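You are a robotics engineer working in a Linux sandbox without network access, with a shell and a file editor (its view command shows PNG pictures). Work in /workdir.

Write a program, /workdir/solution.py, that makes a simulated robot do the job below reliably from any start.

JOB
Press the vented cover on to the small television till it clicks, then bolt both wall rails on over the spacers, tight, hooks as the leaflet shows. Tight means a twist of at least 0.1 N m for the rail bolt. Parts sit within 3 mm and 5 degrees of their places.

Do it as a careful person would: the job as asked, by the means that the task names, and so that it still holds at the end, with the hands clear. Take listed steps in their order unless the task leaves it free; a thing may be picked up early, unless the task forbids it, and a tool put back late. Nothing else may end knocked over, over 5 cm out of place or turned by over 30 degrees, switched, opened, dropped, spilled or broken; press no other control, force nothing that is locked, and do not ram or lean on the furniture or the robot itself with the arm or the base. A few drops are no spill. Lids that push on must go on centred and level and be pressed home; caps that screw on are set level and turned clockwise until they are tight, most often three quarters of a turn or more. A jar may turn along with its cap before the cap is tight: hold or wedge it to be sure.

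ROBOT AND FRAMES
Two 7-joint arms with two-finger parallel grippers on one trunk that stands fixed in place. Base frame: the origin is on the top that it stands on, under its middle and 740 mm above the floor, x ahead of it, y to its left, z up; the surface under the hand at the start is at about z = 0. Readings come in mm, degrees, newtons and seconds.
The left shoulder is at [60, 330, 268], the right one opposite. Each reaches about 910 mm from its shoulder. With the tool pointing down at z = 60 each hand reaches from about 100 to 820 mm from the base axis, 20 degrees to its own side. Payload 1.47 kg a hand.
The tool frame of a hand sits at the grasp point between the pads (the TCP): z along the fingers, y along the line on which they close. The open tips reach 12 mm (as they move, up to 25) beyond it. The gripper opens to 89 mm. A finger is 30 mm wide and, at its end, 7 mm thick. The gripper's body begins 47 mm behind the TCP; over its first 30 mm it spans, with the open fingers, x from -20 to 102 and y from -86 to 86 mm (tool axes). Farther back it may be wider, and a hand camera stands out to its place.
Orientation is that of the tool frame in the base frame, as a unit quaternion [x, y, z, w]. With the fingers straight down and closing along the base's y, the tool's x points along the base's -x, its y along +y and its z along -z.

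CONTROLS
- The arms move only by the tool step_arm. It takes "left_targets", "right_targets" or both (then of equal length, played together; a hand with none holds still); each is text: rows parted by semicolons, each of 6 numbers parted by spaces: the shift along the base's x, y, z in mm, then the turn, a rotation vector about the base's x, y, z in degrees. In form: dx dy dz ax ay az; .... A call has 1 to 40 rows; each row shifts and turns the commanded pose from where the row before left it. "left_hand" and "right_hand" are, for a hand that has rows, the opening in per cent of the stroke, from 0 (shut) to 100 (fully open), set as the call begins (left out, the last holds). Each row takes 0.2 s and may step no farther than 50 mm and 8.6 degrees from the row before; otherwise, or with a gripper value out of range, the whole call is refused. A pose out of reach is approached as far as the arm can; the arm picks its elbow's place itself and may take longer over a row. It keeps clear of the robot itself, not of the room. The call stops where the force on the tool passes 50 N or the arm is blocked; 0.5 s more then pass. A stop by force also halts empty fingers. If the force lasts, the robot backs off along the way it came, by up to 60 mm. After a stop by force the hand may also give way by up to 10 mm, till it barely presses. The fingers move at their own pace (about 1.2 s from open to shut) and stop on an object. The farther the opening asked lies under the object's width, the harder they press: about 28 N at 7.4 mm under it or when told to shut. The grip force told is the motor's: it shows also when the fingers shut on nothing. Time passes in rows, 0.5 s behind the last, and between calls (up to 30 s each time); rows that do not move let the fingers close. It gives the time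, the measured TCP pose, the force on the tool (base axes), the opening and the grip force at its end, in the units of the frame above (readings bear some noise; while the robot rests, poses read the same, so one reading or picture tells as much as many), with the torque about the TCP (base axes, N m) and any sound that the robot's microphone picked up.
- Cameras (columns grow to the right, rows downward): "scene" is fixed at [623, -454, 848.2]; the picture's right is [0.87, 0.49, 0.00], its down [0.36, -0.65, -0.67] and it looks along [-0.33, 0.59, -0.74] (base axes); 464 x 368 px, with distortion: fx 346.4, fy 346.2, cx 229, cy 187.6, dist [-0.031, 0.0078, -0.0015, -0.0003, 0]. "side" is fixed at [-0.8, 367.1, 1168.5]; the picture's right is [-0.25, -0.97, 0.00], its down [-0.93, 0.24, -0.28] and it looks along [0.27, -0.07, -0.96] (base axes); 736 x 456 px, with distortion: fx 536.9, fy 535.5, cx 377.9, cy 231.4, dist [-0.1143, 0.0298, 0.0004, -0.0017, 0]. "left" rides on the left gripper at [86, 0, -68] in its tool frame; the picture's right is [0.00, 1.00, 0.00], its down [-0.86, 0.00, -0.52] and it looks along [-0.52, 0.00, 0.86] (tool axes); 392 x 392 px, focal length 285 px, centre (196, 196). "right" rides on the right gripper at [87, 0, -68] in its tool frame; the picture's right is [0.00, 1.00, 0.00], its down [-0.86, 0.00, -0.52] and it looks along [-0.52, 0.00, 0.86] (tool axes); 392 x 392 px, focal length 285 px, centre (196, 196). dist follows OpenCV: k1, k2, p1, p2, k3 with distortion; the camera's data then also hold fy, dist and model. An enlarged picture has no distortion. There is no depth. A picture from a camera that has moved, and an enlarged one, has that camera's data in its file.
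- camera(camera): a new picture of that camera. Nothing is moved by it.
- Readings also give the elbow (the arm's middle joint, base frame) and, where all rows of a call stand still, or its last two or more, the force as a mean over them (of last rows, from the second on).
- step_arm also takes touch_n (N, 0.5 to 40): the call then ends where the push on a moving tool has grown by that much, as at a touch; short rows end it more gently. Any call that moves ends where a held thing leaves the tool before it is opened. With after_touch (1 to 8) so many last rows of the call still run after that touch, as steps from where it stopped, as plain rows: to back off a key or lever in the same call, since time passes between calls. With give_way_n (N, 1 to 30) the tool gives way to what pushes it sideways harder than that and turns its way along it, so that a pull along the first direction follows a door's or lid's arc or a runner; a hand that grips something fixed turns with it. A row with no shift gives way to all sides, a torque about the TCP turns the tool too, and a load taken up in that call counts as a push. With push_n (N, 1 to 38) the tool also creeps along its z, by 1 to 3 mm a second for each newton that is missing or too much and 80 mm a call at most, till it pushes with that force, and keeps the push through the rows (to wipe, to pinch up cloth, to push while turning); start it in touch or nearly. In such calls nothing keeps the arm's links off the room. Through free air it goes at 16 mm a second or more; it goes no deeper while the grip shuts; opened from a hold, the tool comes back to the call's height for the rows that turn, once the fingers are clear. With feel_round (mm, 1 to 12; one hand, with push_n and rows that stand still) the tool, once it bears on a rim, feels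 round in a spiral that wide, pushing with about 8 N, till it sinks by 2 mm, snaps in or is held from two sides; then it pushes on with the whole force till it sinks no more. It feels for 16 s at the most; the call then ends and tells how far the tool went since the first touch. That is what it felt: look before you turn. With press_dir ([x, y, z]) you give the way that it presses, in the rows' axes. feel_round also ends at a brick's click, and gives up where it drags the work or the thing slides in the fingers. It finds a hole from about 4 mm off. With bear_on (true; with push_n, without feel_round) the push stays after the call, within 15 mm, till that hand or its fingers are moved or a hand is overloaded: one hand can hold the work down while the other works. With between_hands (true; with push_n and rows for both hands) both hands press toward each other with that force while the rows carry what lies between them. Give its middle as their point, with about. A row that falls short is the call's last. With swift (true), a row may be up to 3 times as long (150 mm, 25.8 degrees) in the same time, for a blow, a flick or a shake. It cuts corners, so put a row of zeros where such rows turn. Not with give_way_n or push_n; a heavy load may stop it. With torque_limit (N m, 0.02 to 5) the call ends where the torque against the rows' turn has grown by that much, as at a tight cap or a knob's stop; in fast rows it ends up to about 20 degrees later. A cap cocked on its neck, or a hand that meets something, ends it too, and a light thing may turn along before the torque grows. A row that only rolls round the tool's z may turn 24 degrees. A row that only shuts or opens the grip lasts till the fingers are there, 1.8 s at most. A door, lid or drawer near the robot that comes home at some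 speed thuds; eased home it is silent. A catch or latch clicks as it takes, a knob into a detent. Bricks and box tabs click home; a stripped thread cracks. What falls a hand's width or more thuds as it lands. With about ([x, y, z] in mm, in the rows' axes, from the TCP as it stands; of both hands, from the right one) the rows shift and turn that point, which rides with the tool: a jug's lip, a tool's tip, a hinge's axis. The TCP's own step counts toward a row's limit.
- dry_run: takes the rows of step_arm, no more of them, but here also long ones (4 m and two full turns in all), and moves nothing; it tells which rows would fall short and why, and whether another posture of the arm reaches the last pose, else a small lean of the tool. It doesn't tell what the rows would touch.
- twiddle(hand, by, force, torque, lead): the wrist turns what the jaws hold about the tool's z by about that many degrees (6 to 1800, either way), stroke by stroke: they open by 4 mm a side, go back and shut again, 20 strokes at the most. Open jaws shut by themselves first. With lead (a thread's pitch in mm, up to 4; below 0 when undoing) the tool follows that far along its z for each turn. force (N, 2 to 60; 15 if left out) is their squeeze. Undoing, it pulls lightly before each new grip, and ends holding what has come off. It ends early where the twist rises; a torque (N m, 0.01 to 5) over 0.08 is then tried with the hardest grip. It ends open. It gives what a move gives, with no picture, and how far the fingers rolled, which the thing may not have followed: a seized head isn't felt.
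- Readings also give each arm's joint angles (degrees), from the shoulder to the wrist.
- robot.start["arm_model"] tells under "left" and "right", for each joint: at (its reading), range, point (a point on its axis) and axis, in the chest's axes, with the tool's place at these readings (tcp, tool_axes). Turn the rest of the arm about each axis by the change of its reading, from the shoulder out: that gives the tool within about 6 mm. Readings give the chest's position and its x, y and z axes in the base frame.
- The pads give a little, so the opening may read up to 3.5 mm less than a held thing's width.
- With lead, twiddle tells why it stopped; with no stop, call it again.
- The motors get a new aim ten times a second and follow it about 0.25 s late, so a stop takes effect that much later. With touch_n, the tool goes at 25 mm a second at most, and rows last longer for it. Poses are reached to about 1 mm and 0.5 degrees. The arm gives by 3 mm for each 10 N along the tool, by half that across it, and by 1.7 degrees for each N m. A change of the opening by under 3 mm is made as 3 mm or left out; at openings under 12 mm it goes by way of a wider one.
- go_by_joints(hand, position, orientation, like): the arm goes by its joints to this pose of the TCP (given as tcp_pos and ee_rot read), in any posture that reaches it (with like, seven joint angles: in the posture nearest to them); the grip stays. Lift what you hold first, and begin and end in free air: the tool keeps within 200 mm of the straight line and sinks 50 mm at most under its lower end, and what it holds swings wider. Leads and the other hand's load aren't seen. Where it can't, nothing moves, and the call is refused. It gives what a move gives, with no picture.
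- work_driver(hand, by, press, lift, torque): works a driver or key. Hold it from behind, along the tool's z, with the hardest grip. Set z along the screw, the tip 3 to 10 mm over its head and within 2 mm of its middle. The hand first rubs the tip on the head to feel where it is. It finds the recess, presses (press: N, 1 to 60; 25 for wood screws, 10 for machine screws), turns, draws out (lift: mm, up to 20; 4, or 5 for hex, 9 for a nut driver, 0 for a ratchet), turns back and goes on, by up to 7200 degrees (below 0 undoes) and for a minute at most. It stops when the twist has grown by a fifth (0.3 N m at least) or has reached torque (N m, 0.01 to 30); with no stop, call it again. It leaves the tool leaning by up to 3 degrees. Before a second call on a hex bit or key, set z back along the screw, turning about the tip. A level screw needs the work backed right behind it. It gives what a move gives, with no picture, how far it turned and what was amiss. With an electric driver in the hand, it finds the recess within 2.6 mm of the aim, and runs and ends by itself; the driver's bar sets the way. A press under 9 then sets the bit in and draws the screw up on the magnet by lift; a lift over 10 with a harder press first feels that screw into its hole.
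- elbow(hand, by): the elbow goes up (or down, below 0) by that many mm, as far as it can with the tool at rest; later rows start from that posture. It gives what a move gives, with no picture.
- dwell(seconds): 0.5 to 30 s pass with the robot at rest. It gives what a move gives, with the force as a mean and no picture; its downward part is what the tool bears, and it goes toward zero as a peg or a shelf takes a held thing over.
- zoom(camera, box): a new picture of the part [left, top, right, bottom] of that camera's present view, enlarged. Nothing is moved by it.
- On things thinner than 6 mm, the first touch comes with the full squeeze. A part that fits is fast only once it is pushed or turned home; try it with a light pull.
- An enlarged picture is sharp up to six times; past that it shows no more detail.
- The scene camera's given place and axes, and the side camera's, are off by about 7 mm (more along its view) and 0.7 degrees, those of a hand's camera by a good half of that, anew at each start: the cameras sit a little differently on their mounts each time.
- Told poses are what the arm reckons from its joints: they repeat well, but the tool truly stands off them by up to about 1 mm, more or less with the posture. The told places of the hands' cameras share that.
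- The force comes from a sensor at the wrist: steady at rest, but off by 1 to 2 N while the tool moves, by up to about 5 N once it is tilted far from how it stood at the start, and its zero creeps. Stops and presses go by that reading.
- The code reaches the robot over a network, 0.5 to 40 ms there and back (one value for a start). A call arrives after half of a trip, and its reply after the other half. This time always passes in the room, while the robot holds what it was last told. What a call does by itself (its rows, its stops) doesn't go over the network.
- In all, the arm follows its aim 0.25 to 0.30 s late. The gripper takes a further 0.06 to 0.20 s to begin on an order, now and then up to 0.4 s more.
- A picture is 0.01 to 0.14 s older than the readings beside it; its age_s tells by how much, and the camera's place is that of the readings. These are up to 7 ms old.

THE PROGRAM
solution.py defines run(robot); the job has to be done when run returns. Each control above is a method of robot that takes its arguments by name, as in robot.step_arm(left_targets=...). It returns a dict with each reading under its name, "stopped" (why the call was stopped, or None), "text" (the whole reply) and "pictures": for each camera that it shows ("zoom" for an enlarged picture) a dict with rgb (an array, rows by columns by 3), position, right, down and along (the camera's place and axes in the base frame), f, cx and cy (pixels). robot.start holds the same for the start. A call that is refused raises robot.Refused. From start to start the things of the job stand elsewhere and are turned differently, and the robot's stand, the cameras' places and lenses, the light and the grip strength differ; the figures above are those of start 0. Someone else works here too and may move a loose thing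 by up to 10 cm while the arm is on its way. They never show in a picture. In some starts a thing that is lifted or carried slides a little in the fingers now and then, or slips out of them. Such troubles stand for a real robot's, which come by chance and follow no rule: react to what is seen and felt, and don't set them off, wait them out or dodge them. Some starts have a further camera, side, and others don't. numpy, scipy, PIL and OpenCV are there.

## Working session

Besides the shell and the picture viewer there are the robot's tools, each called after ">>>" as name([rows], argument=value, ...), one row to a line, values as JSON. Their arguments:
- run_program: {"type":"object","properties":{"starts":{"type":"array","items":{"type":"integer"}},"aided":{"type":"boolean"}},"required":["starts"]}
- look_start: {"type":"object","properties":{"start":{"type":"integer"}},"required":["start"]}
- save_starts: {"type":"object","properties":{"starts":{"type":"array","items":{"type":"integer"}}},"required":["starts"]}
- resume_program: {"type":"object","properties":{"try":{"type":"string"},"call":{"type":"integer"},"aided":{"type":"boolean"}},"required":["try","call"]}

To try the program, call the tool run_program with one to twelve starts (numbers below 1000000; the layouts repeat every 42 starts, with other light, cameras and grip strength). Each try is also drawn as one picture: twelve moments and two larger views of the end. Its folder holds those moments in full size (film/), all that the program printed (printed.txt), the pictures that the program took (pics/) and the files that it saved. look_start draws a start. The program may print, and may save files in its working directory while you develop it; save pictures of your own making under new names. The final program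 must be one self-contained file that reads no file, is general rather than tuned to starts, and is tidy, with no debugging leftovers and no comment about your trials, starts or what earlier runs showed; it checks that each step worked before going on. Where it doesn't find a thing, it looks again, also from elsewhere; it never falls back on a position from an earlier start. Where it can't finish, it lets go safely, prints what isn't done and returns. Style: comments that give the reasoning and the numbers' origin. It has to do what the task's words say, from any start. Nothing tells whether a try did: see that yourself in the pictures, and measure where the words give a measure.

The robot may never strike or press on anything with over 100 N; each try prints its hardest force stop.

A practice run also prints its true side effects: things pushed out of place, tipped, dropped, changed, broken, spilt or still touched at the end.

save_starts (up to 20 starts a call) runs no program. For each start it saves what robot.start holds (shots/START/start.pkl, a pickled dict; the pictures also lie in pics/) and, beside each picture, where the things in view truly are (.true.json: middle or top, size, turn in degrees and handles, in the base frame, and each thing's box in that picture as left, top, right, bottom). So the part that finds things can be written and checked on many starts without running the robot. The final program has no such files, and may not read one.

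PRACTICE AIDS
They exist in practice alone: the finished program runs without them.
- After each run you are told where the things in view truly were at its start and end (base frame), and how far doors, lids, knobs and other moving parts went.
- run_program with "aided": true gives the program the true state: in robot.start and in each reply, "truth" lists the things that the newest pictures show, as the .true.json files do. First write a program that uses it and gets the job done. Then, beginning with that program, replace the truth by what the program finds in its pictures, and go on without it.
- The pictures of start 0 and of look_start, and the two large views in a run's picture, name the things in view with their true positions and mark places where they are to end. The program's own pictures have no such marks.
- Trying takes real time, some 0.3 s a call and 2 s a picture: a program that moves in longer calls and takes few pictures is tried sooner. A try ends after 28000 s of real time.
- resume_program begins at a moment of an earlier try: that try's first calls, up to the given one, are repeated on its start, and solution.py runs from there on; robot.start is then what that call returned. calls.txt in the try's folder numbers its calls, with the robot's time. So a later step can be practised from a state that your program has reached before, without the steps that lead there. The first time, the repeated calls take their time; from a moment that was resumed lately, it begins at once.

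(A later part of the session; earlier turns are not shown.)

```bash
cd /workdir; ls; ls runs | tail -20; ls runs/039_start301; cat runs/039_start301/printed.txt; tail -80 runs/039_start301/calls.txt | cut -c1-220
```

```text
again.py
build.sh
fin.py
final.py
final_1010.py
inhand.py
kin.py
layouts.pkl
lib0.py
log.py
mont.py
pano.py
pics
plansim.py
railstat.py
rec.py
replay.py
runs
scans.py
shots
showlog.py
solution.py
src
src_bak_0410
src_bak_0630
src_bak_0910
src_old1
start0
sub.py
summ.py
surv.py
truths.py
v
vis.py
038_start292
038_start293
038_start294
038_start295
038_start296
038_start297
038_start298
038_start319
039_start299
039_start300
039_start301
039_start302
039_start303
039_start304
039_start305
039_start306
039_start307
039_start308
039_start309
039_start310
calls.txt
film
film.png
pics
printed.txt
solution.py
Stopped, as the rail's slots are not over the spacers. Not done: lay the right rail, put in bolt 1, put in bolt 2, put in bolt 3, put in bolt 4, tighten bolt 1, tighten bolt 2, tighten bolt 3, tighten bolt 4, put the driver back
310 369.9 s step_arm
311 372.2 s step_arm
312 373.9 s step_arm
313 375.6 s step_arm
314 375.7 s zoom
315 379.5 s go_by_joints
316 379.5 s zoom
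317 380.7 s step_arm
318 380.8 s zoom
319 381.9 s step_arm
320 383.1 s step_arm
321 387.0 s step_arm
322 388.0 s step_arm
323 389.7 s step_arm
324 389.8 s zoom
325 390.9 s step_arm
326 392.5 s step_arm
327 393.6 s step_arm
328 395.4 s step_arm
329 396.8 s step_arm
330 399.2 s go_by_joints
331 401.4 s go_by_joints
332 403.8 s go_by_joints
333 406.2 s go_by_joints
334 407.8 s go_by_joints
335 407.8 s zoom
336 407.9 s zoom
337 407.9 s zoom
338 407.9 s zoom
339 408.2 s zoom
340 408.3 s zoom
341 408.3 s zoom
342 408.4 s zoom
343 410.9 s go_by_joints
344 413.2 s go_by_joints
345 414.9 s go_by_joints
346 417.2 s go_by_joints
347 419.4 s go_by_joints
348 419.5 s zoom
349 420.7 s step_arm
350 420.7 s zoom
351 421.9 s step_arm
352 423.0 s step_arm
353 424.0 s step_arm
354 424.9 s step_arm
355 425.9 s step_arm
356 427.7 s step_arm
357 428.6 s step_arm
358 430.4 s step_arm
359 430.4 s zoom
360 431.8 s step_arm
361 433.3 s step_arm
362 434.7 s step_arm
363 436.4 s step_arm
364 437.6 s step_arm
365 439.9 s go_by_joints
366 442.1 s go_by_joints
367 443.7 s go_by_joints
368 446.1 s go_by_joints
369 447.9 s go_by_joints
370 447.9 s zoom
371 447.9 s zoom
372 447.9 s zoom
373 448.0 s zoom
374 448.3 s zoom
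375 448.3 s zoom
376 448.4 s zoom
377 448.4 s zoom
378 451.0 s go_by_joints
379 453.3 s go_by_joints
380 455.7 s go_by_joints
381 458.2 s go_by_joints
382 458.3 s zoom
383 460.0 s step_arm
384 460.9 s step_arm
385 461.9 s step_arm
386 462.8 s step_arm
387 463.8 s step_arm
388 466.0 s go_by_joints
389 468.1 s go_by_joints
```

```bash
cd /workdir; wc -l src/*
```

```text
    48 src/dev.py
    37 src/p0_head.py
   227 src/p1_geom.py
   376 src/p2_arm.py
   274 src/p3_vis.py
   330 src/p4_bench.py
   227 src/p5_scout.py
   428 src/p6_handle.py
   268 src/p7_job.py
    45 src/x_collect.py
    19 src/x_drop.py
    29 src/x_dry.py
    26 src/x_fall.py
    12 src/x_twist.py
     5 src/x_wall.py
  2351 total
```

```bash
cd /workdir; cat src/p0_head.py src/p1_geom.py src/p2_arm.py
```

```text
"""Fit the vented cover, four spacers, two wall rails and four bolts to a small television.

The order is the leaflet's: cover (pressed till it snaps), spacers, rails with their hooks toward
the top of the set, bolts, and last the electric driver, which then goes back into its block.

All is found with the two hand cameras, which are first calibrated on the television's four brass
bosses. Each part is measured before it is gripped, again in the fingers, and again where it ends.

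Units are mm, degrees and newtons. Sizes of parts and furniture were measured in camera pictures;
those of the hand and its limits come from the robot's description. An "agreement" is the share of
a model's outline that lies on an edge in a picture; about half is asked for, as fingers, shadows
and glints may hide the rest. A "cost" only ranks choices, and is 1 for a mild drawback.
"""
from contextlib import suppress
from dataclasses import dataclass, field, replace
from itertools import product

import cv2
import numpy as np
from scipy import ndimage
from scipy.optimize import least_squares
from scipy.sparse.csgraph import dijkstra
from scipy.spatial.transform import Rotation


class Trouble(Exception):
    """A step did not work; the caller may try it another way."""


class Shifted(Trouble):
    """The set is not where it was measured."""


class Missing(Trouble):
    """A part has been looked for everywhere in vain."""


# ------------------------------------------------------------------------------------ geometry

UP = np.array([0.0, 0.0, 1.0])


def norm(v):
    return np.linalg.norm(v, axis=-1)


def wrap(degrees, period=360.0):
    return (degrees + period / 2) % period - period / 2


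def bearing(v):
    return np.degrees(np.arctan2(v[..., 1], v[..., 0]))


def spin(axis, degrees):
    """Rotation matrices about a unit axis, one for each angle."""
    k = np.cross(np.eye(3), axis)
    a = np.radians(np.asarray(degrees, float))[..., None, None]
    return np.eye(3) + np.sin(a) * k + (1 - np.cos(a)) * (k @ k)


def down(yaw, pitch=0.0):
    """Tool axes with the fingers down and the camera looking toward `yaw`.

    The fingers always close level. A positive pitch raises the camera over them.
    """
    return spin(UP, yaw) @ spin([0, 1, 0], pitch) @ np.diag([-1.0, 1.0, -1.0])


def grid(*axes):
    """All combinations of the given values, one column for each axis."""
    return [a.ravel() for a in np.meshgrid(*axes, indexing="ij")]


@dataclass
class Pose:
    """A place and its axes. Calling it maps points out of its frame; `*` chains two poses."""

    p: np.ndarray
    R: np.ndarray = field(default_factory=lambda: np.eye(3))

    def __post_init__(self):
        self.p = np.array(self.p, float)

    def __call__(self, points):
        return np.asarray(points, float) @ self.R.T + self.p

    def __mul__(self, other):
        return Pose(self(other.p), self.R @ other.R)

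    def inverse(self):
        return Pose(-self.p @ self.R, self.R.T)

    def shifted(self, by):
        return Pose(self.p + by, self.R)

    @property
    def yaw(self):
        return float(bearing(self.R[:, 0]))

    @property
    def tilt(self):
        return float(np.degrees(np.arccos(np.clip(self.R[2, 2], -1, 1))))


def nudge(v):
    """A pose from a shift and a rotation vector in degrees."""
    return Pose(v[:3], Rotation.from_rotvec(np.transpose(v[3:6]), degrees=True).as_matrix())


def level(x, y, z=0.0, yaw=0.0):
    return Pose([x, y, z], spin(UP, yaw))


def match(points, places):
    """The level pose that takes points as near as can be to their places."""
    a, b = points @ [1, 1j, 0], places @ [1, 1j, 0]
    turn = np.angle(np.vdot(a - a.mean(), b - b.mean()))
    shift = b.mean() - a.mean() * np.exp(1j * turn)
    return level(shift.real, shift.imag, 0, np.degrees(turn))


def turn_between(start, end):
    """The rotation vector, in degrees, that takes one set of axes to another."""
    return Rotation.from_matrix(end @ start.T).as_rotvec(degrees=True)


# ---------------------------------------------------------------------------- arm and hand model

STROKE = 88.8           # the opening read with the fingers wide
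SHUT = 0.5              # an opening under this has nothing in it
# The hand cameras' nominal mounting in the tool frame; the columns are right, down and along.
CAMERA_PLACE = np.array([86.7, 0.0, -68.2])
CAMERA_AXES = np.array([[0, 1, 0], [-0.856, 0, -0.517], [-0.517, 0, 0.856]]).T
WRIST_REACH = 645.0     # shoulder to wrist is 649 with the elbow straight, where control is poor
JOINT_MARGIN = 4.0      # kept from the joints' ends, for the small moves that follow a planned one


def finger_reach(opening):
    """How far the tips stand beyond the TCP: 12 open, 25 shut, as they swing on 55 mm links."""
    return np.sqrt(55.0**2 - (35.5 - (STROKE - opening) / 2) ** 2) - 30.0


def hand_balls(opening):
    """The hand as balls (x, y, z, radius) in the tool frame.

    The first 32 are the fingers, 30 wide and 7 thick at their ends. Their links, the gripper's
    body, the camera and the wrist follow.
    """
    tip, half = finger_reach(opening), opening / 2
    balls = [(x, s * (half + 3.5), tip - back, 3.5)
             for s in (-1, 1) for back in (3.5, 10) for x in np.linspace(-11.5, 11.5, 5)]
    balls += [(x, s * (half + 7.5), tip - back, 7)
              for s in (-1, 1) for back in (18, 30) for x in (-8.5, 0, 8.5)]
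    for s in (-1, 1):
        balls += [(0, s * (half + 10), tip - 48, 16), (0, s * (half + 22), -48, 20),
                  (0, s * 18, -85, 40), (0, s * 18, -120, 40)]
    balls += [(-25, 0, -105, 28), (*CAMERA_PLACE, 24), (58, 0, -100, 20),
              (0, 0, -170, 50), (0, 0, -215, 55)]
    return np.array(balls)


class Chain:
    """Kinematics of one arm, for many postures at once."""

    def __init__(self, start, side):
        model = start["arm_model"][side]
        chest = Pose(start["chest position"], np.array(start["chest axes"]).T)
        self.zero = np.array(model["at"])
        self.low, self.high = np.array(model["range"]).T
        self.low[1] = -75.0     # leaning back farther folds the hand on to the shoulder
        self.points = chest(model["point"])
        self.axes = np.array(model["axis"]) @ chest.R.T
        self.axes /= norm(self.axes)[:, None]
        self.tool = chest * Pose(model["tcp"], np.array(model["tool_axes"]).T)
        self.shoulder = self.points[1]

    def forward(self, q):
        """Tool places and axes, and each joint's point and axis."""
        q = np.atleast_2d(q)
        R, t = np.tile(np.eye(3), (len(q), 1, 1)), np.zeros((len(q), 3))
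        points, axes = [], []
        for i in range(7):
            points.append(R @ self.points[i] + t)
            axes.append(R @ self.axes[i])
            R = R @ spin(self.axes[i], q[:, i] - self.zero[i])
            t = points[i] - R @ self.points[i]
        return R @ self.tool.p + t, R @ self.tool.R, np.stack(points, 1), np.stack(axes, 1)

    def pose(self, q):
        p, R, _, _ = self.forward(q)
        return Pose(p[0], R[0])

    def solve(self, p, R, q, rounds=25):
        """Damped least squares from q, the way the arm's own controller moves; (q, reached)."""
        q = np.array(np.atleast_2d(q))
        low, high = self.low + JOINT_MARGIN, self.high - JOINT_MARGIN
        free = np.ones_like(q)
        for _ in range(rounds):
            tcp, axes, points, joints = self.forward(q)
            # 200 mm for a radian weighs a turn like the shift that it gives the wrist.
            miss = np.c_[p - tcp, 100 * np.cross(axes, R, axis=-2).sum(-1)]
            if norm(miss).max() < 0.05:
                break
            J = np.concatenate([np.cross(joints, tcp[:, None] - points), 200 * joints], -1)
            push = np.linalg.solve((J * free[..., None]).mT @ J + 60 * np.eye(6), miss[..., None])
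            wish = np.degrees(J @ push)[..., 0]
            step = wish * free
            q = np.clip(q + step * (20 / np.maximum(20, abs(step).max(1)))[:, None], low, high)
            free = np.where((q <= low) & (wish < 0) | (q >= high) & (wish > 0), 0.0, 1.0)
        facing = (axes * R).sum((-1, -2)) > 2.9
        return q, (norm(miss) < 0.5) & facing & (norm(points[:, 4] - self.shoulder) < WRIST_REACH)

    def postures(self, p, R, swivel=0.0):
        """Solve from a plain elbow-up posture that faces each target, the elbow swung aside."""
        q = np.tile([0.0, -10.0, swivel, 120.0, 0.0, 70.0, 0.0], (len(p), 1))
        wrist = p - 150 * R[..., 2]
        ahead = self.forward(q[0])[0][0] - self.shoulder
        q[:, 0] = wrap(bearing(wrist - self.shoulder) - bearing(ahead)) * self.axes[0, 2]
        _, axes, _, joints = self.forward(q)
        roll = np.arctan2((np.cross(axes[..., 1], R[..., 1]) * joints[:, 6]).sum(-1),
                          (axes[..., 1] * R[..., 1]).sum(-1))
        q[:, 6] = np.degrees(roll)
        return self.solve(p, R, q)

    def strain(self, q):
        """A cost that grows near the joints' ends, with a twisted arm and at full stretch."""
        room = np.minimum(q - self.low, self.high - q)
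        stretch = norm(self.forward(q)[2][:, 4] - self.shoulder)
        return ((np.maximum(0, 18 - room) ** 2).sum(-1) / 100 + abs(q[:, [2, 4]]).sum(-1) / 80
                + np.maximum(0, stretch - WRIST_REACH + 30) / 15)

    def balls(self, q, hand):
        """Centres and radii of the balls that stand for the hand and, last six, the links."""
        tcp, axes, points, _ = self.forward(q)
        shoulder, elbow, wrist = points[:, 1], points[:, 3], points[:, 4]
        links = [(2 * shoulder + elbow) / 3, (shoulder + 2 * elbow) / 3, elbow,
                 (2 * elbow + wrist) / 3, (elbow + 2 * wrist) / 3, wrist]
        centres = np.concatenate([hand[:, :3] @ axes.mT + tcp[:, None], np.stack(links, 1)], 1)
        return centres, np.r_[hand[:, 3], 80, 80, 115, 75, 70, 90]


def prism(centre, yaw, half_x, half_y, top, rounding=0.0):
    """An obstacle that stands on the table: a box, or with `rounding` a cylinder."""
    return [centre[0], centre[1], yaw, half_x, half_y, rounding, top]


def prism_gaps(points, prisms):
    """The distance from each point to the nearest prism, negative inside."""
    x, y, yaw, half_x, half_y, rounding, top = np.array(prisms, np.float32).T
    px, py, pz = np.moveaxis(points.astype(np.float32), -1, 0)[..., None]
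    c, s = np.cos(np.radians(yaw)), np.sin(np.radians(yaw))
    u = abs((px - x) * c + (py - y) * s) - half_x
    v = abs((py - y) * c - (px - x) * s) - half_y
    aside = np.hypot(np.maximum(u, 0), np.maximum(v, 0)) + np.minimum(np.maximum(u, v), 0) - rounding
    above = pz - top
    outside = np.hypot(np.maximum(aside, 0), np.maximum(above, 0))
    return (outside + np.minimum(np.maximum(aside, above), 0)).min(-1)


def ball_gaps(points, balls):
    return (norm(points[..., None, :] - balls[:, :3]) - balls[:, 3]).min(-1)


# ----------------------------------------------------------------------------------- the things

# Each kind as solids (x, y, half length, half width, rounding, bottom, top) in its own frame, whose
# origin is the middle of its underside. x runs from the cover's label to its vents, along a rail
# to its hook and along the blocks. The driver's origin is its tip.
SHAPES = {
    "cover": [(0, 0, 80, 85, 0, 0, 23), (5, 0, 35, 18, 0, 23, 39)],
    "spacer": [(0, 0, 0, 0, 8, 0, 14)],
    "rail": [(0, 0, 100, 16.9, 0, 0, 2), (0, -16, 99.9, 1, 0, 0.1, 12), (0, 16, 99.9, 1, 0, 0.1, 12),
             (90, 0, 10, 15, 0, 24, 26), (99, 0, 0.9, 14.9, 0, 1, 25)],
    "bolt": [(0, 0, 0, 0, 3, 0, 22), (0, 0, 0, 0, 5.5, 22, 26)],
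    "driver": [(0, 0, 21, 21, 0, 90, 220), (0, 0, 8, 34, 0, 95, 110), (0, 0, 0, 0, 4, 0, 90)],
    "tool block": [(0, 0, 53, 35, 0, 0, 70)],
    "bolt block": [(0, 0, 68, 16, 0, 0, 18)],
}
BOSS_TOP = 55.0         # the set's four threaded bosses stand in the usual 100 mm square
BOSSES = np.array([[-50, -50, 0], [50, -50, 0], [-50, 50, 0], [50, 50, 0]], float)
DRIVER_TOP = 226.0      # as it stands in its block, its tip 6 mm over the bench
TRANSIT_GAP = 20.0      # on the way: the arm's model is good to 6 mm, a part's place to about 10
STILL = np.zeros(6)


@dataclass(eq=False)
class Thing:
    """A part, a tool or an obstacle, where it was last seen or left."""

    kind: str
    pose: Pose
    shape: list = None
    fitted: bool = False
    certain: bool = False                           # told by a close-up, which outranks wide views
    on_set: bool = False                            # fallen on to the set or its mat
    votes: int = 0                                  # signs seen that a rail's hook is at this end

    def __post_init__(self):
        self.shape = self.shape or SHAPES[self.kind]

    @property
    def small(self):
        return self.kind in ("spacer", "bolt")

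    @property
    def toppled(self):
        return self.pose.tilt > 45

    def solids(self, count=24):
        """The corners of each of its convex solids, in its own frame."""
        a = (np.arange(count) + 0.5) * 2 * np.pi / count
        round_ = np.c_[np.cos(a), np.sin(a)]
        return [np.unique([(*p, z) for p in np.sign(round_) * (length, width) + rounding * round_ + (x, y)
                           for z in (bottom, top)], axis=0)
                for x, y, length, width, rounding, bottom, top in self.shape]

    def points(self):
        """Its corners and the points half way between them, close enough to test for a collision."""
        return np.concatenate([np.unique((s[:, None] + s).reshape(-1, 3) / 2, axis=0) for s in self.solids(4)])

    def middle(self):
        return self.pose([0, 0, max(solid[-1] for solid in self.shape) / 2])

    def prisms(self):
        if self.pose.tilt > 5:
            corners = self.pose(np.concatenate(self.solids()))
            return [prism(self.middle(), 0, 0, 0, corners[:, 2].max(), norm((corners - self.middle())[:, :2]).max())]
        return [prism(self.pose([x, y, 0]), self.pose.yaw, length, width, self.pose.p[2] + top, rounding)
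                for x, y, length, width, rounding, _, top in self.shape]


class Room:
    """What the arms have to keep clear of."""

    def __init__(self):
        self.tv = None      # on the table under the middle of the bosses, x toward the set's top
        self.things = []
        self.surveyed = False
        # The mast between the arms leans back from a clamp at the origin and carries a camera.
        self.mast = np.array([(-0.25 * (z - 120), 0, z, 25) for z in range(120, 760, 40)]
                             + [(-150, 0, 800, 110)])

    def furniture(self):
        prisms = [prism((0, 0), 0, 0, 0, 50, 57), prism((0, 0), 0, 0, 0, 130, 40)]     # the clamp
        if self.tv is None:     # the driver or the leaflet could be anywhere ahead
            return prisms + [prism((600, 0), 0, 200, 900, 270)]
        # (x, y, half depth, half width, top) from the set: its mat, its rim, back and bay, the
        # leaflet leaning back in four steps, the wall behind the bench and the shelf to its left.
        boxes = [(10, 0, 150, 240, 7), (7, 0, 136, 217, 22), (9, 0, 120, 202, 34), (0, 0, 84, 88, BOSS_TOP)]
        boxes += [(210 + 48 * i, 0, 26, 215, 67 * (i + 1)) for i in range(4)]
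        boxes += [(500, 0, 100, 2000, 2000), (-400, 940, 410, 250, 2000)]
        return prisms + [prism(self.tv([x, y, 0]), self.tv.yaw, a, b, top) for x, y, a, b, top in boxes]

    def on_bench(self, points, margin=0.0):
        """Which of these points are over the bench top, which is 1210 mm wide, the set midway."""
        x, y, _ = np.moveaxis(self.tv.inverse()(points), -1, 0)
        return (abs(y) < 605 - margin) & (x < 360 - margin) & (points[..., 0] > -40 + margin)

    def prisms(self, ignore=()):
        prisms = self.furniture() + [p for t in self.things if t not in ignore for p in t.prisms()]
        if self.tv and not self.surveyed:   # the driver could stand anywhere beside the set
            prisms += [prism(self.tv([200, side * 450, 0]), self.tv.yaw, 160, 180, 230) for side in (-1, 1)]
        return prisms


# ------------------------------------------------------------------------------------- the arms

class Link:
    """Passes calls to the robot and keeps its newest readings."""

    def __init__(self, robot):
        self.robot = robot
        self.readings = dict(robot.start)

    def __call__(self, control, **arguments):
        try:
            reply = getattr(self.robot, control)(**arguments)
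        except self.robot.Refused as refusal:
            raise Trouble(f"{control} was refused: {refusal}") from refusal
        self.readings.update(reply)
        return reply


class Arm:
    """One arm with its hand and camera: what it may touch, its moves and its pictures."""

    def __init__(self, link, side, room):
        self.link, self.side, self.room = link, side, room
        self.chain = Chain(link.robot.start, side)
        self.base = self.chain.shoulder * [1, 1, 0]
        self.other = None
        self.aim = self.pose            # the commanded pose, from which rows count
        self.camera_error = np.zeros(6)
        self.held = None                # the thing in the fingers
        self.grip = None                # and its pose in the tool frame
        self.width = None               # the opening with which it was taken
        self.home = None                # and where it was taken from
        self.parked = False

    def read(self, name):
        return np.array(self.link.readings[f"{self.side}_{name}"], float)

    @property
    def pose(self):
        return Pose(self.read("tcp_pos"), Rotation.from_quat(self.read("ee_rot")).as_matrix())

    @property
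    def q(self):
        return self.read("joint angles")

    @property
    def opening(self):
        return float(self.read("opening"))

    @property
    def load(self):
        """Where the held thing is."""
        return self.pose * self.grip

    def fingertips(self):
        """The height of the fingers' lowest point."""
        fingers = hand_balls(self.opening)[:32]
        return (self.pose(fingers[:, :3])[:, 2] - fingers[:, 3]).min()

    # Clearance and routes

    def column(self):
        """The post that carries the shoulder, and its flange on the bench."""
        return [prism(self.base, 0, 0, 0, 14, 64), prism(self.base, 0, 0, 0, 230, 47)]

    def body(self):
        """The whole arm as balls, where it is now."""
        centres, radii = self.chain.balls(self.q, hand_balls(self.opening)[32:])
        return np.c_[centres[0], radii + 25]

    def gaps(self, q, opening=None, ignore=(), snug=False, with_other=True):
        """For each posture the least gap between arm, hand or load and anything else.

        With `snug` the hand is at work: its load may touch, and the fingers' gaps count sixfold.
        """
        hand = hand_balls(self.opening if opening is None else opening)
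        if self.held and not snug:
            corners = self.grip(self.held.points())
            hand = np.r_[hand, np.c_[corners, np.zeros(len(corners))]]
        centres, radii = self.chain.balls(q, hand)
        prisms = self.room.prisms([self.held, *ignore]) + self.other.column()
        gap = prism_gaps(centres, prisms)
        # The robot refuses ways that come near the other shoulder and the arm folded over it.
        far = np.r_[self.room.mast, [(*(self.other.chain.shoulder + z * UP), 170) for z in (0, 120, 240)]]
        far = np.r_[far, self.other.body()] if with_other else far
        gap[:, 32:] = np.minimum(gap[:, 32:], ball_gaps(centres[:, 32:], far))
        gap[:, 32:] = np.minimum(gap[:, 32:], centres[:, 32:, 2])
        own = np.minimum(prism_gaps(centres[:, :-6], self.column()),
                         norm(centres[:, :-6] - self.chain.shoulder) - 85)
        own[:, 32:] -= 14       # the robot keeps its camera some 20 mm off its own body
        # Its fingers it keeps 78 mm off the column's axis, which begins 55 mm over the bench.
        axis = self.base + np.clip(centres[:, :32, 2:], 55, 268) * UP
        own[:, :32] = np.minimum(own[:, :32], norm(centres[:, :32] - axis) - 78)
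        gap[:, :-6] = np.minimum(gap[:, :-6], own)
        gap -= radii
        gap[:, :32] *= 6 if snug else 1
        return gap.min(1)

    def postures(self, p, R, swivels=(0, -50, 50), least_gap=6.0, **clearance):
        """The best posture for each pose and its cost, which is infinite where there is none."""
        best, costs = np.zeros((len(p), 7)), np.full(len(p), np.inf)
        for swivel in swivels:
            pending = np.flatnonzero(costs > 1.0)
            if not len(pending):
                break
            q, reached = self.chain.postures(p[pending], R[pending], swivel)
            pending, q = pending[reached], q[reached]
            if len(pending):
                gap = self.gaps(q, with_other=False, **clearance)
                cost = np.where(gap > least_gap, self.chain.strain(q) + np.maximum(0, 30 - gap) / 10, np.inf)
                better = cost < costs[pending]
                best[pending[better]], costs[pending[better]] = q[better], cost[better]
        return best, costs

    def is_free(self, start, end, need):
        steps = int(abs(end - start).max() / 2.5) + 2       # some 20 mm apart at the hand
        return self.gaps(np.linspace(start, end, steps)).min() >= need

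    def waypoints(self, ends):
        """Postures by which to get round things: over and beside both ends, and high up between them."""
        tcp, axes, _, _ = self.chain.forward(ends)
        end, rise, turn, aside = grid([0, 1], [50, 120, 220], range(0, 360, 60), [0, 70])
        shifts = spin(UP, bearing(tcp[end] - self.base) + turn)[..., 0] * aside[:, None] + rise[:, None] * UP
        near, reached = self.chain.solve(tcp[end] + shifts, axes[end], ends[end])
        share, j2, j4 = grid(np.linspace(0, 1, 4), [-45, -20, 5], [100, 125, 145])
        between = ends[0] + share[:, None] * (ends[1] - ends[0])
        between[:, 1:6] = np.c_[j2, 0 * j2, j4, 0 * j2, 180 - j4 - j2]   # fingers down
        return np.unique(np.r_[near[reached], between], axis=0)

    def route(self, goal, gap):
        """Postures that lead to `goal` and keep `gap` mm from everything, or None."""
        ends = np.array([self.q, goal])
        needs = np.minimum(gap, self.gaps(ends) - 2)
        if self.is_free(*ends, needs.min()):
            return [goal]
        nodes = self.waypoints(ends)
        nodes = np.r_[ends, nodes[self.gaps(nodes) > gap]]
        needs = np.r_[needs, np.full(len(nodes) - 2, gap)]
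        lengths = norm((nodes[:, None] - nodes) * [1, 1.5, 1, 1, 0.6, 0.6, 0.2]) + 20
        lengths[0, 1] = lengths[1, 0] = np.inf
        free = set()
        for _ in range(300):    # only the legs of the shortest way are tested; a blocked one is struck out
            distance, before = dijkstra(lengths, indices=1, return_predecessors=True)
            if np.isinf(distance[0]):
                break
            path = [0]
            while path[-1] != 1:
                path.append(before[path[-1]])
            for a, b in zip(path, path[1:]):
                if (a, b) not in free and not self.is_free(nodes[a], nodes[b], min(needs[[a, b]])):
                    lengths[a, b] = lengths[b, a] = np.inf
                    break
                free.add((a, b))
            else:
                return list(nodes[path[1:]])
        return None

    # Moves

    def travel(self, goal):
        """Go to a posture through free air, in pieces short enough to stay on the checked line."""
        self.parked = False
        route = self.route(goal, TRANSIT_GAP) or self.route(goal, 8)    # the last resort of a hemmed-in arm
        if not route:
            raise Trouble(f"the {self.side} arm has no free way")
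        for waypoint in route:
            pieces = int(abs(waypoint - self.q)[:6].max() / 60) + 1
            for q in np.linspace(self.q, waypoint, pieces + 1)[1:]:
                pose = self.chain.pose(q)
                reply = self.link("go_by_joints", hand=self.side, position=pose.p.tolist(), like=q.tolist(),
                                  orientation=Rotation.from_matrix(pose.R).as_quat().tolist())
                self.aim = self.pose if reply["stopped"] else pose
                if reply["stopped"]:
                    raise Trouble(f"the {self.side} arm was stopped: {reply['stopped']}")

    def targets(self, rows):
        return {f"{self.side}_targets": ";".join(" ".join(f"{v:.3f}" for v in row) for row in rows)}

    def step(self, rows, opening=None, **options):
        """Play rows of step_arm and keep track of the commanded pose."""
        self.parked = False
        if opening is not None:
            options[f"{self.side}_hand"] = float(np.clip(100 * opening / STROKE, 0, 100))
        reply = self.link("step_arm", **self.targets(rows), **options)
        total = np.sum(rows, 0)
        self.aim = Pose(self.aim.p + total[:3], nudge(total).R @ self.aim.R)
        if reply["stopped"] or "push_n" in options or "out of reach" in reply["text"]:
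            self.aim = self.pose
        return reply

    def rows_to(self, target, stride):
        """Equal rows to a pose, within step_arm's limits of 40 rows and 8.6 degrees a row."""
        whole = np.r_[target.p - self.aim.p, turn_between(self.aim.R, target.R)]
        count = int(min(38, max(norm(whole[:3]) / stride, norm(whole[3:]) / 8) + 1))
        return [whole / count] * count

    def can_move(self, target):
        return "would fall short" not in self.link("dry_run", **self.targets(self.rows_to(target, 15)))["text"]

    def move(self, target, stride=35.0, **options):
        """Go straight to a pose, by `stride` mm a row at most, and come to rest there."""
        return self.step(self.rows_to(target, stride) + [STILL], **options)

    def settle(self, target, within=0.4):
        """Go to a pose and trim what friction in the joints leaves, which is up to 0.7 mm."""
        self.move(target)
        for gain in (0.8, 0.6, 0.4, 0.4):
            miss = target.p - self.pose.p
            if norm(miss[:2]) < within and abs(miss[2]) < 1.5:
                return
            self.move(self.aim.shifted(gain * miss))
        if norm(target.p - self.pose.p) > 2:
            raise Trouble(f"the {self.side} hand does not get to its place")

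    def rise(self, height, **options):
        return self.move(self.aim.shifted(height * UP), **options)

    def press(self, force, **options):
        return self.step([STILL] * 4, push_n=force, press_dir=[0, 0, -1], **options)

    def set_opening(self, opening):
        return self.step([STILL], opening)

    def park(self):
        """Fold the arm up high, turned as far from the middle of the bench as the shelf allows."""
        if self.parked:
            return
        turns = np.array([75.0, 50, 25, 0]) * np.sign(self.base[1])
        if self.room.tv is None and self.side == "left":
            turns = turns[-1:]      # the shelf's place is not known yet
        q, costs = self.postures(self.base + spin(UP, turns) @ [250, 0, 450], down(turns + 180), [0])
        self.travel(q[np.argmin(costs - abs(turns) / 100)])
        self.parked = True

    # Pictures

    def camera(self, tool=None):
        """The camera's pose (x right, y down, z along its view) for a tool pose."""
        return (tool or self.pose) * Pose(CAMERA_PLACE, CAMERA_AXES) * nudge(self.camera_error)

    def picture(self, box):
        data = self.link("zoom", camera=self.side, box=[int(v) for v in box])["pictures"]["zoom"]
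        # The picture's axes are told to more digits than the tool's quaternion.
        u, _, vt = np.linalg.svd(np.array([data["right"], data["down"], data["along"]]).T @ CAMERA_AXES.T)
        tool = Pose(self.read("tcp_pos"), u @ vt)
        centre = np.array([data["cx"], data["cy"]]) - 0.5       # told for pixel corners
        return Shot(data["rgb"].astype(np.float32), data["f"], centre, tool, self.camera(tool), self.opening)

    def look(self, target, width):
        """An enlarged picture of about `width` mm round a point."""
        x, y, depth = self.camera().inverse()(target)
        half = int(np.clip(FOCAL * width / depth / 2, 33, PICTURE / 2))     # sharp up to six times
        corner = np.clip(np.round(FOCAL * np.array([x, y]) / depth + PICTURE / 2 - half), 0, PICTURE - 2 * half)
        return self.picture([*corner, *(corner + 2 * half)])

    def panorama(self):
        """The whole view at twice the resolution, put together from its quarters."""
        if not self.held and self.opening < 80:
            self.set_opening(STROKE)
        half = PICTURE // 2
        shots = [self.picture([x, y, x + half, y + half]) for y in (0, half) for x in (0, half)]
        # Each quarter has an exposure of its own, so match them along their seams.
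        a, b, c, d = (shot.rgb for shot in shots)
        upper = np.hstack([a, b * a[:, -2:].sum() / b[:, :2].sum()])
        lower = np.hstack([c, d * c[:, -2:].sum() / d[:, :2].sum()])
        return replace(shots[0], rgb=np.vstack([upper, lower * upper[-2:].sum() / lower[:2].sum()]))


def viewpoints(target, distance, yaw, pitch):
    """Tool places and axes from which the camera looks at a point."""
    R = down(yaw, pitch)
    return target - R @ CAMERA_PLACE - (R @ CAMERA_AXES[:, 2]) * np.asarray(distance)[..., None], R
```

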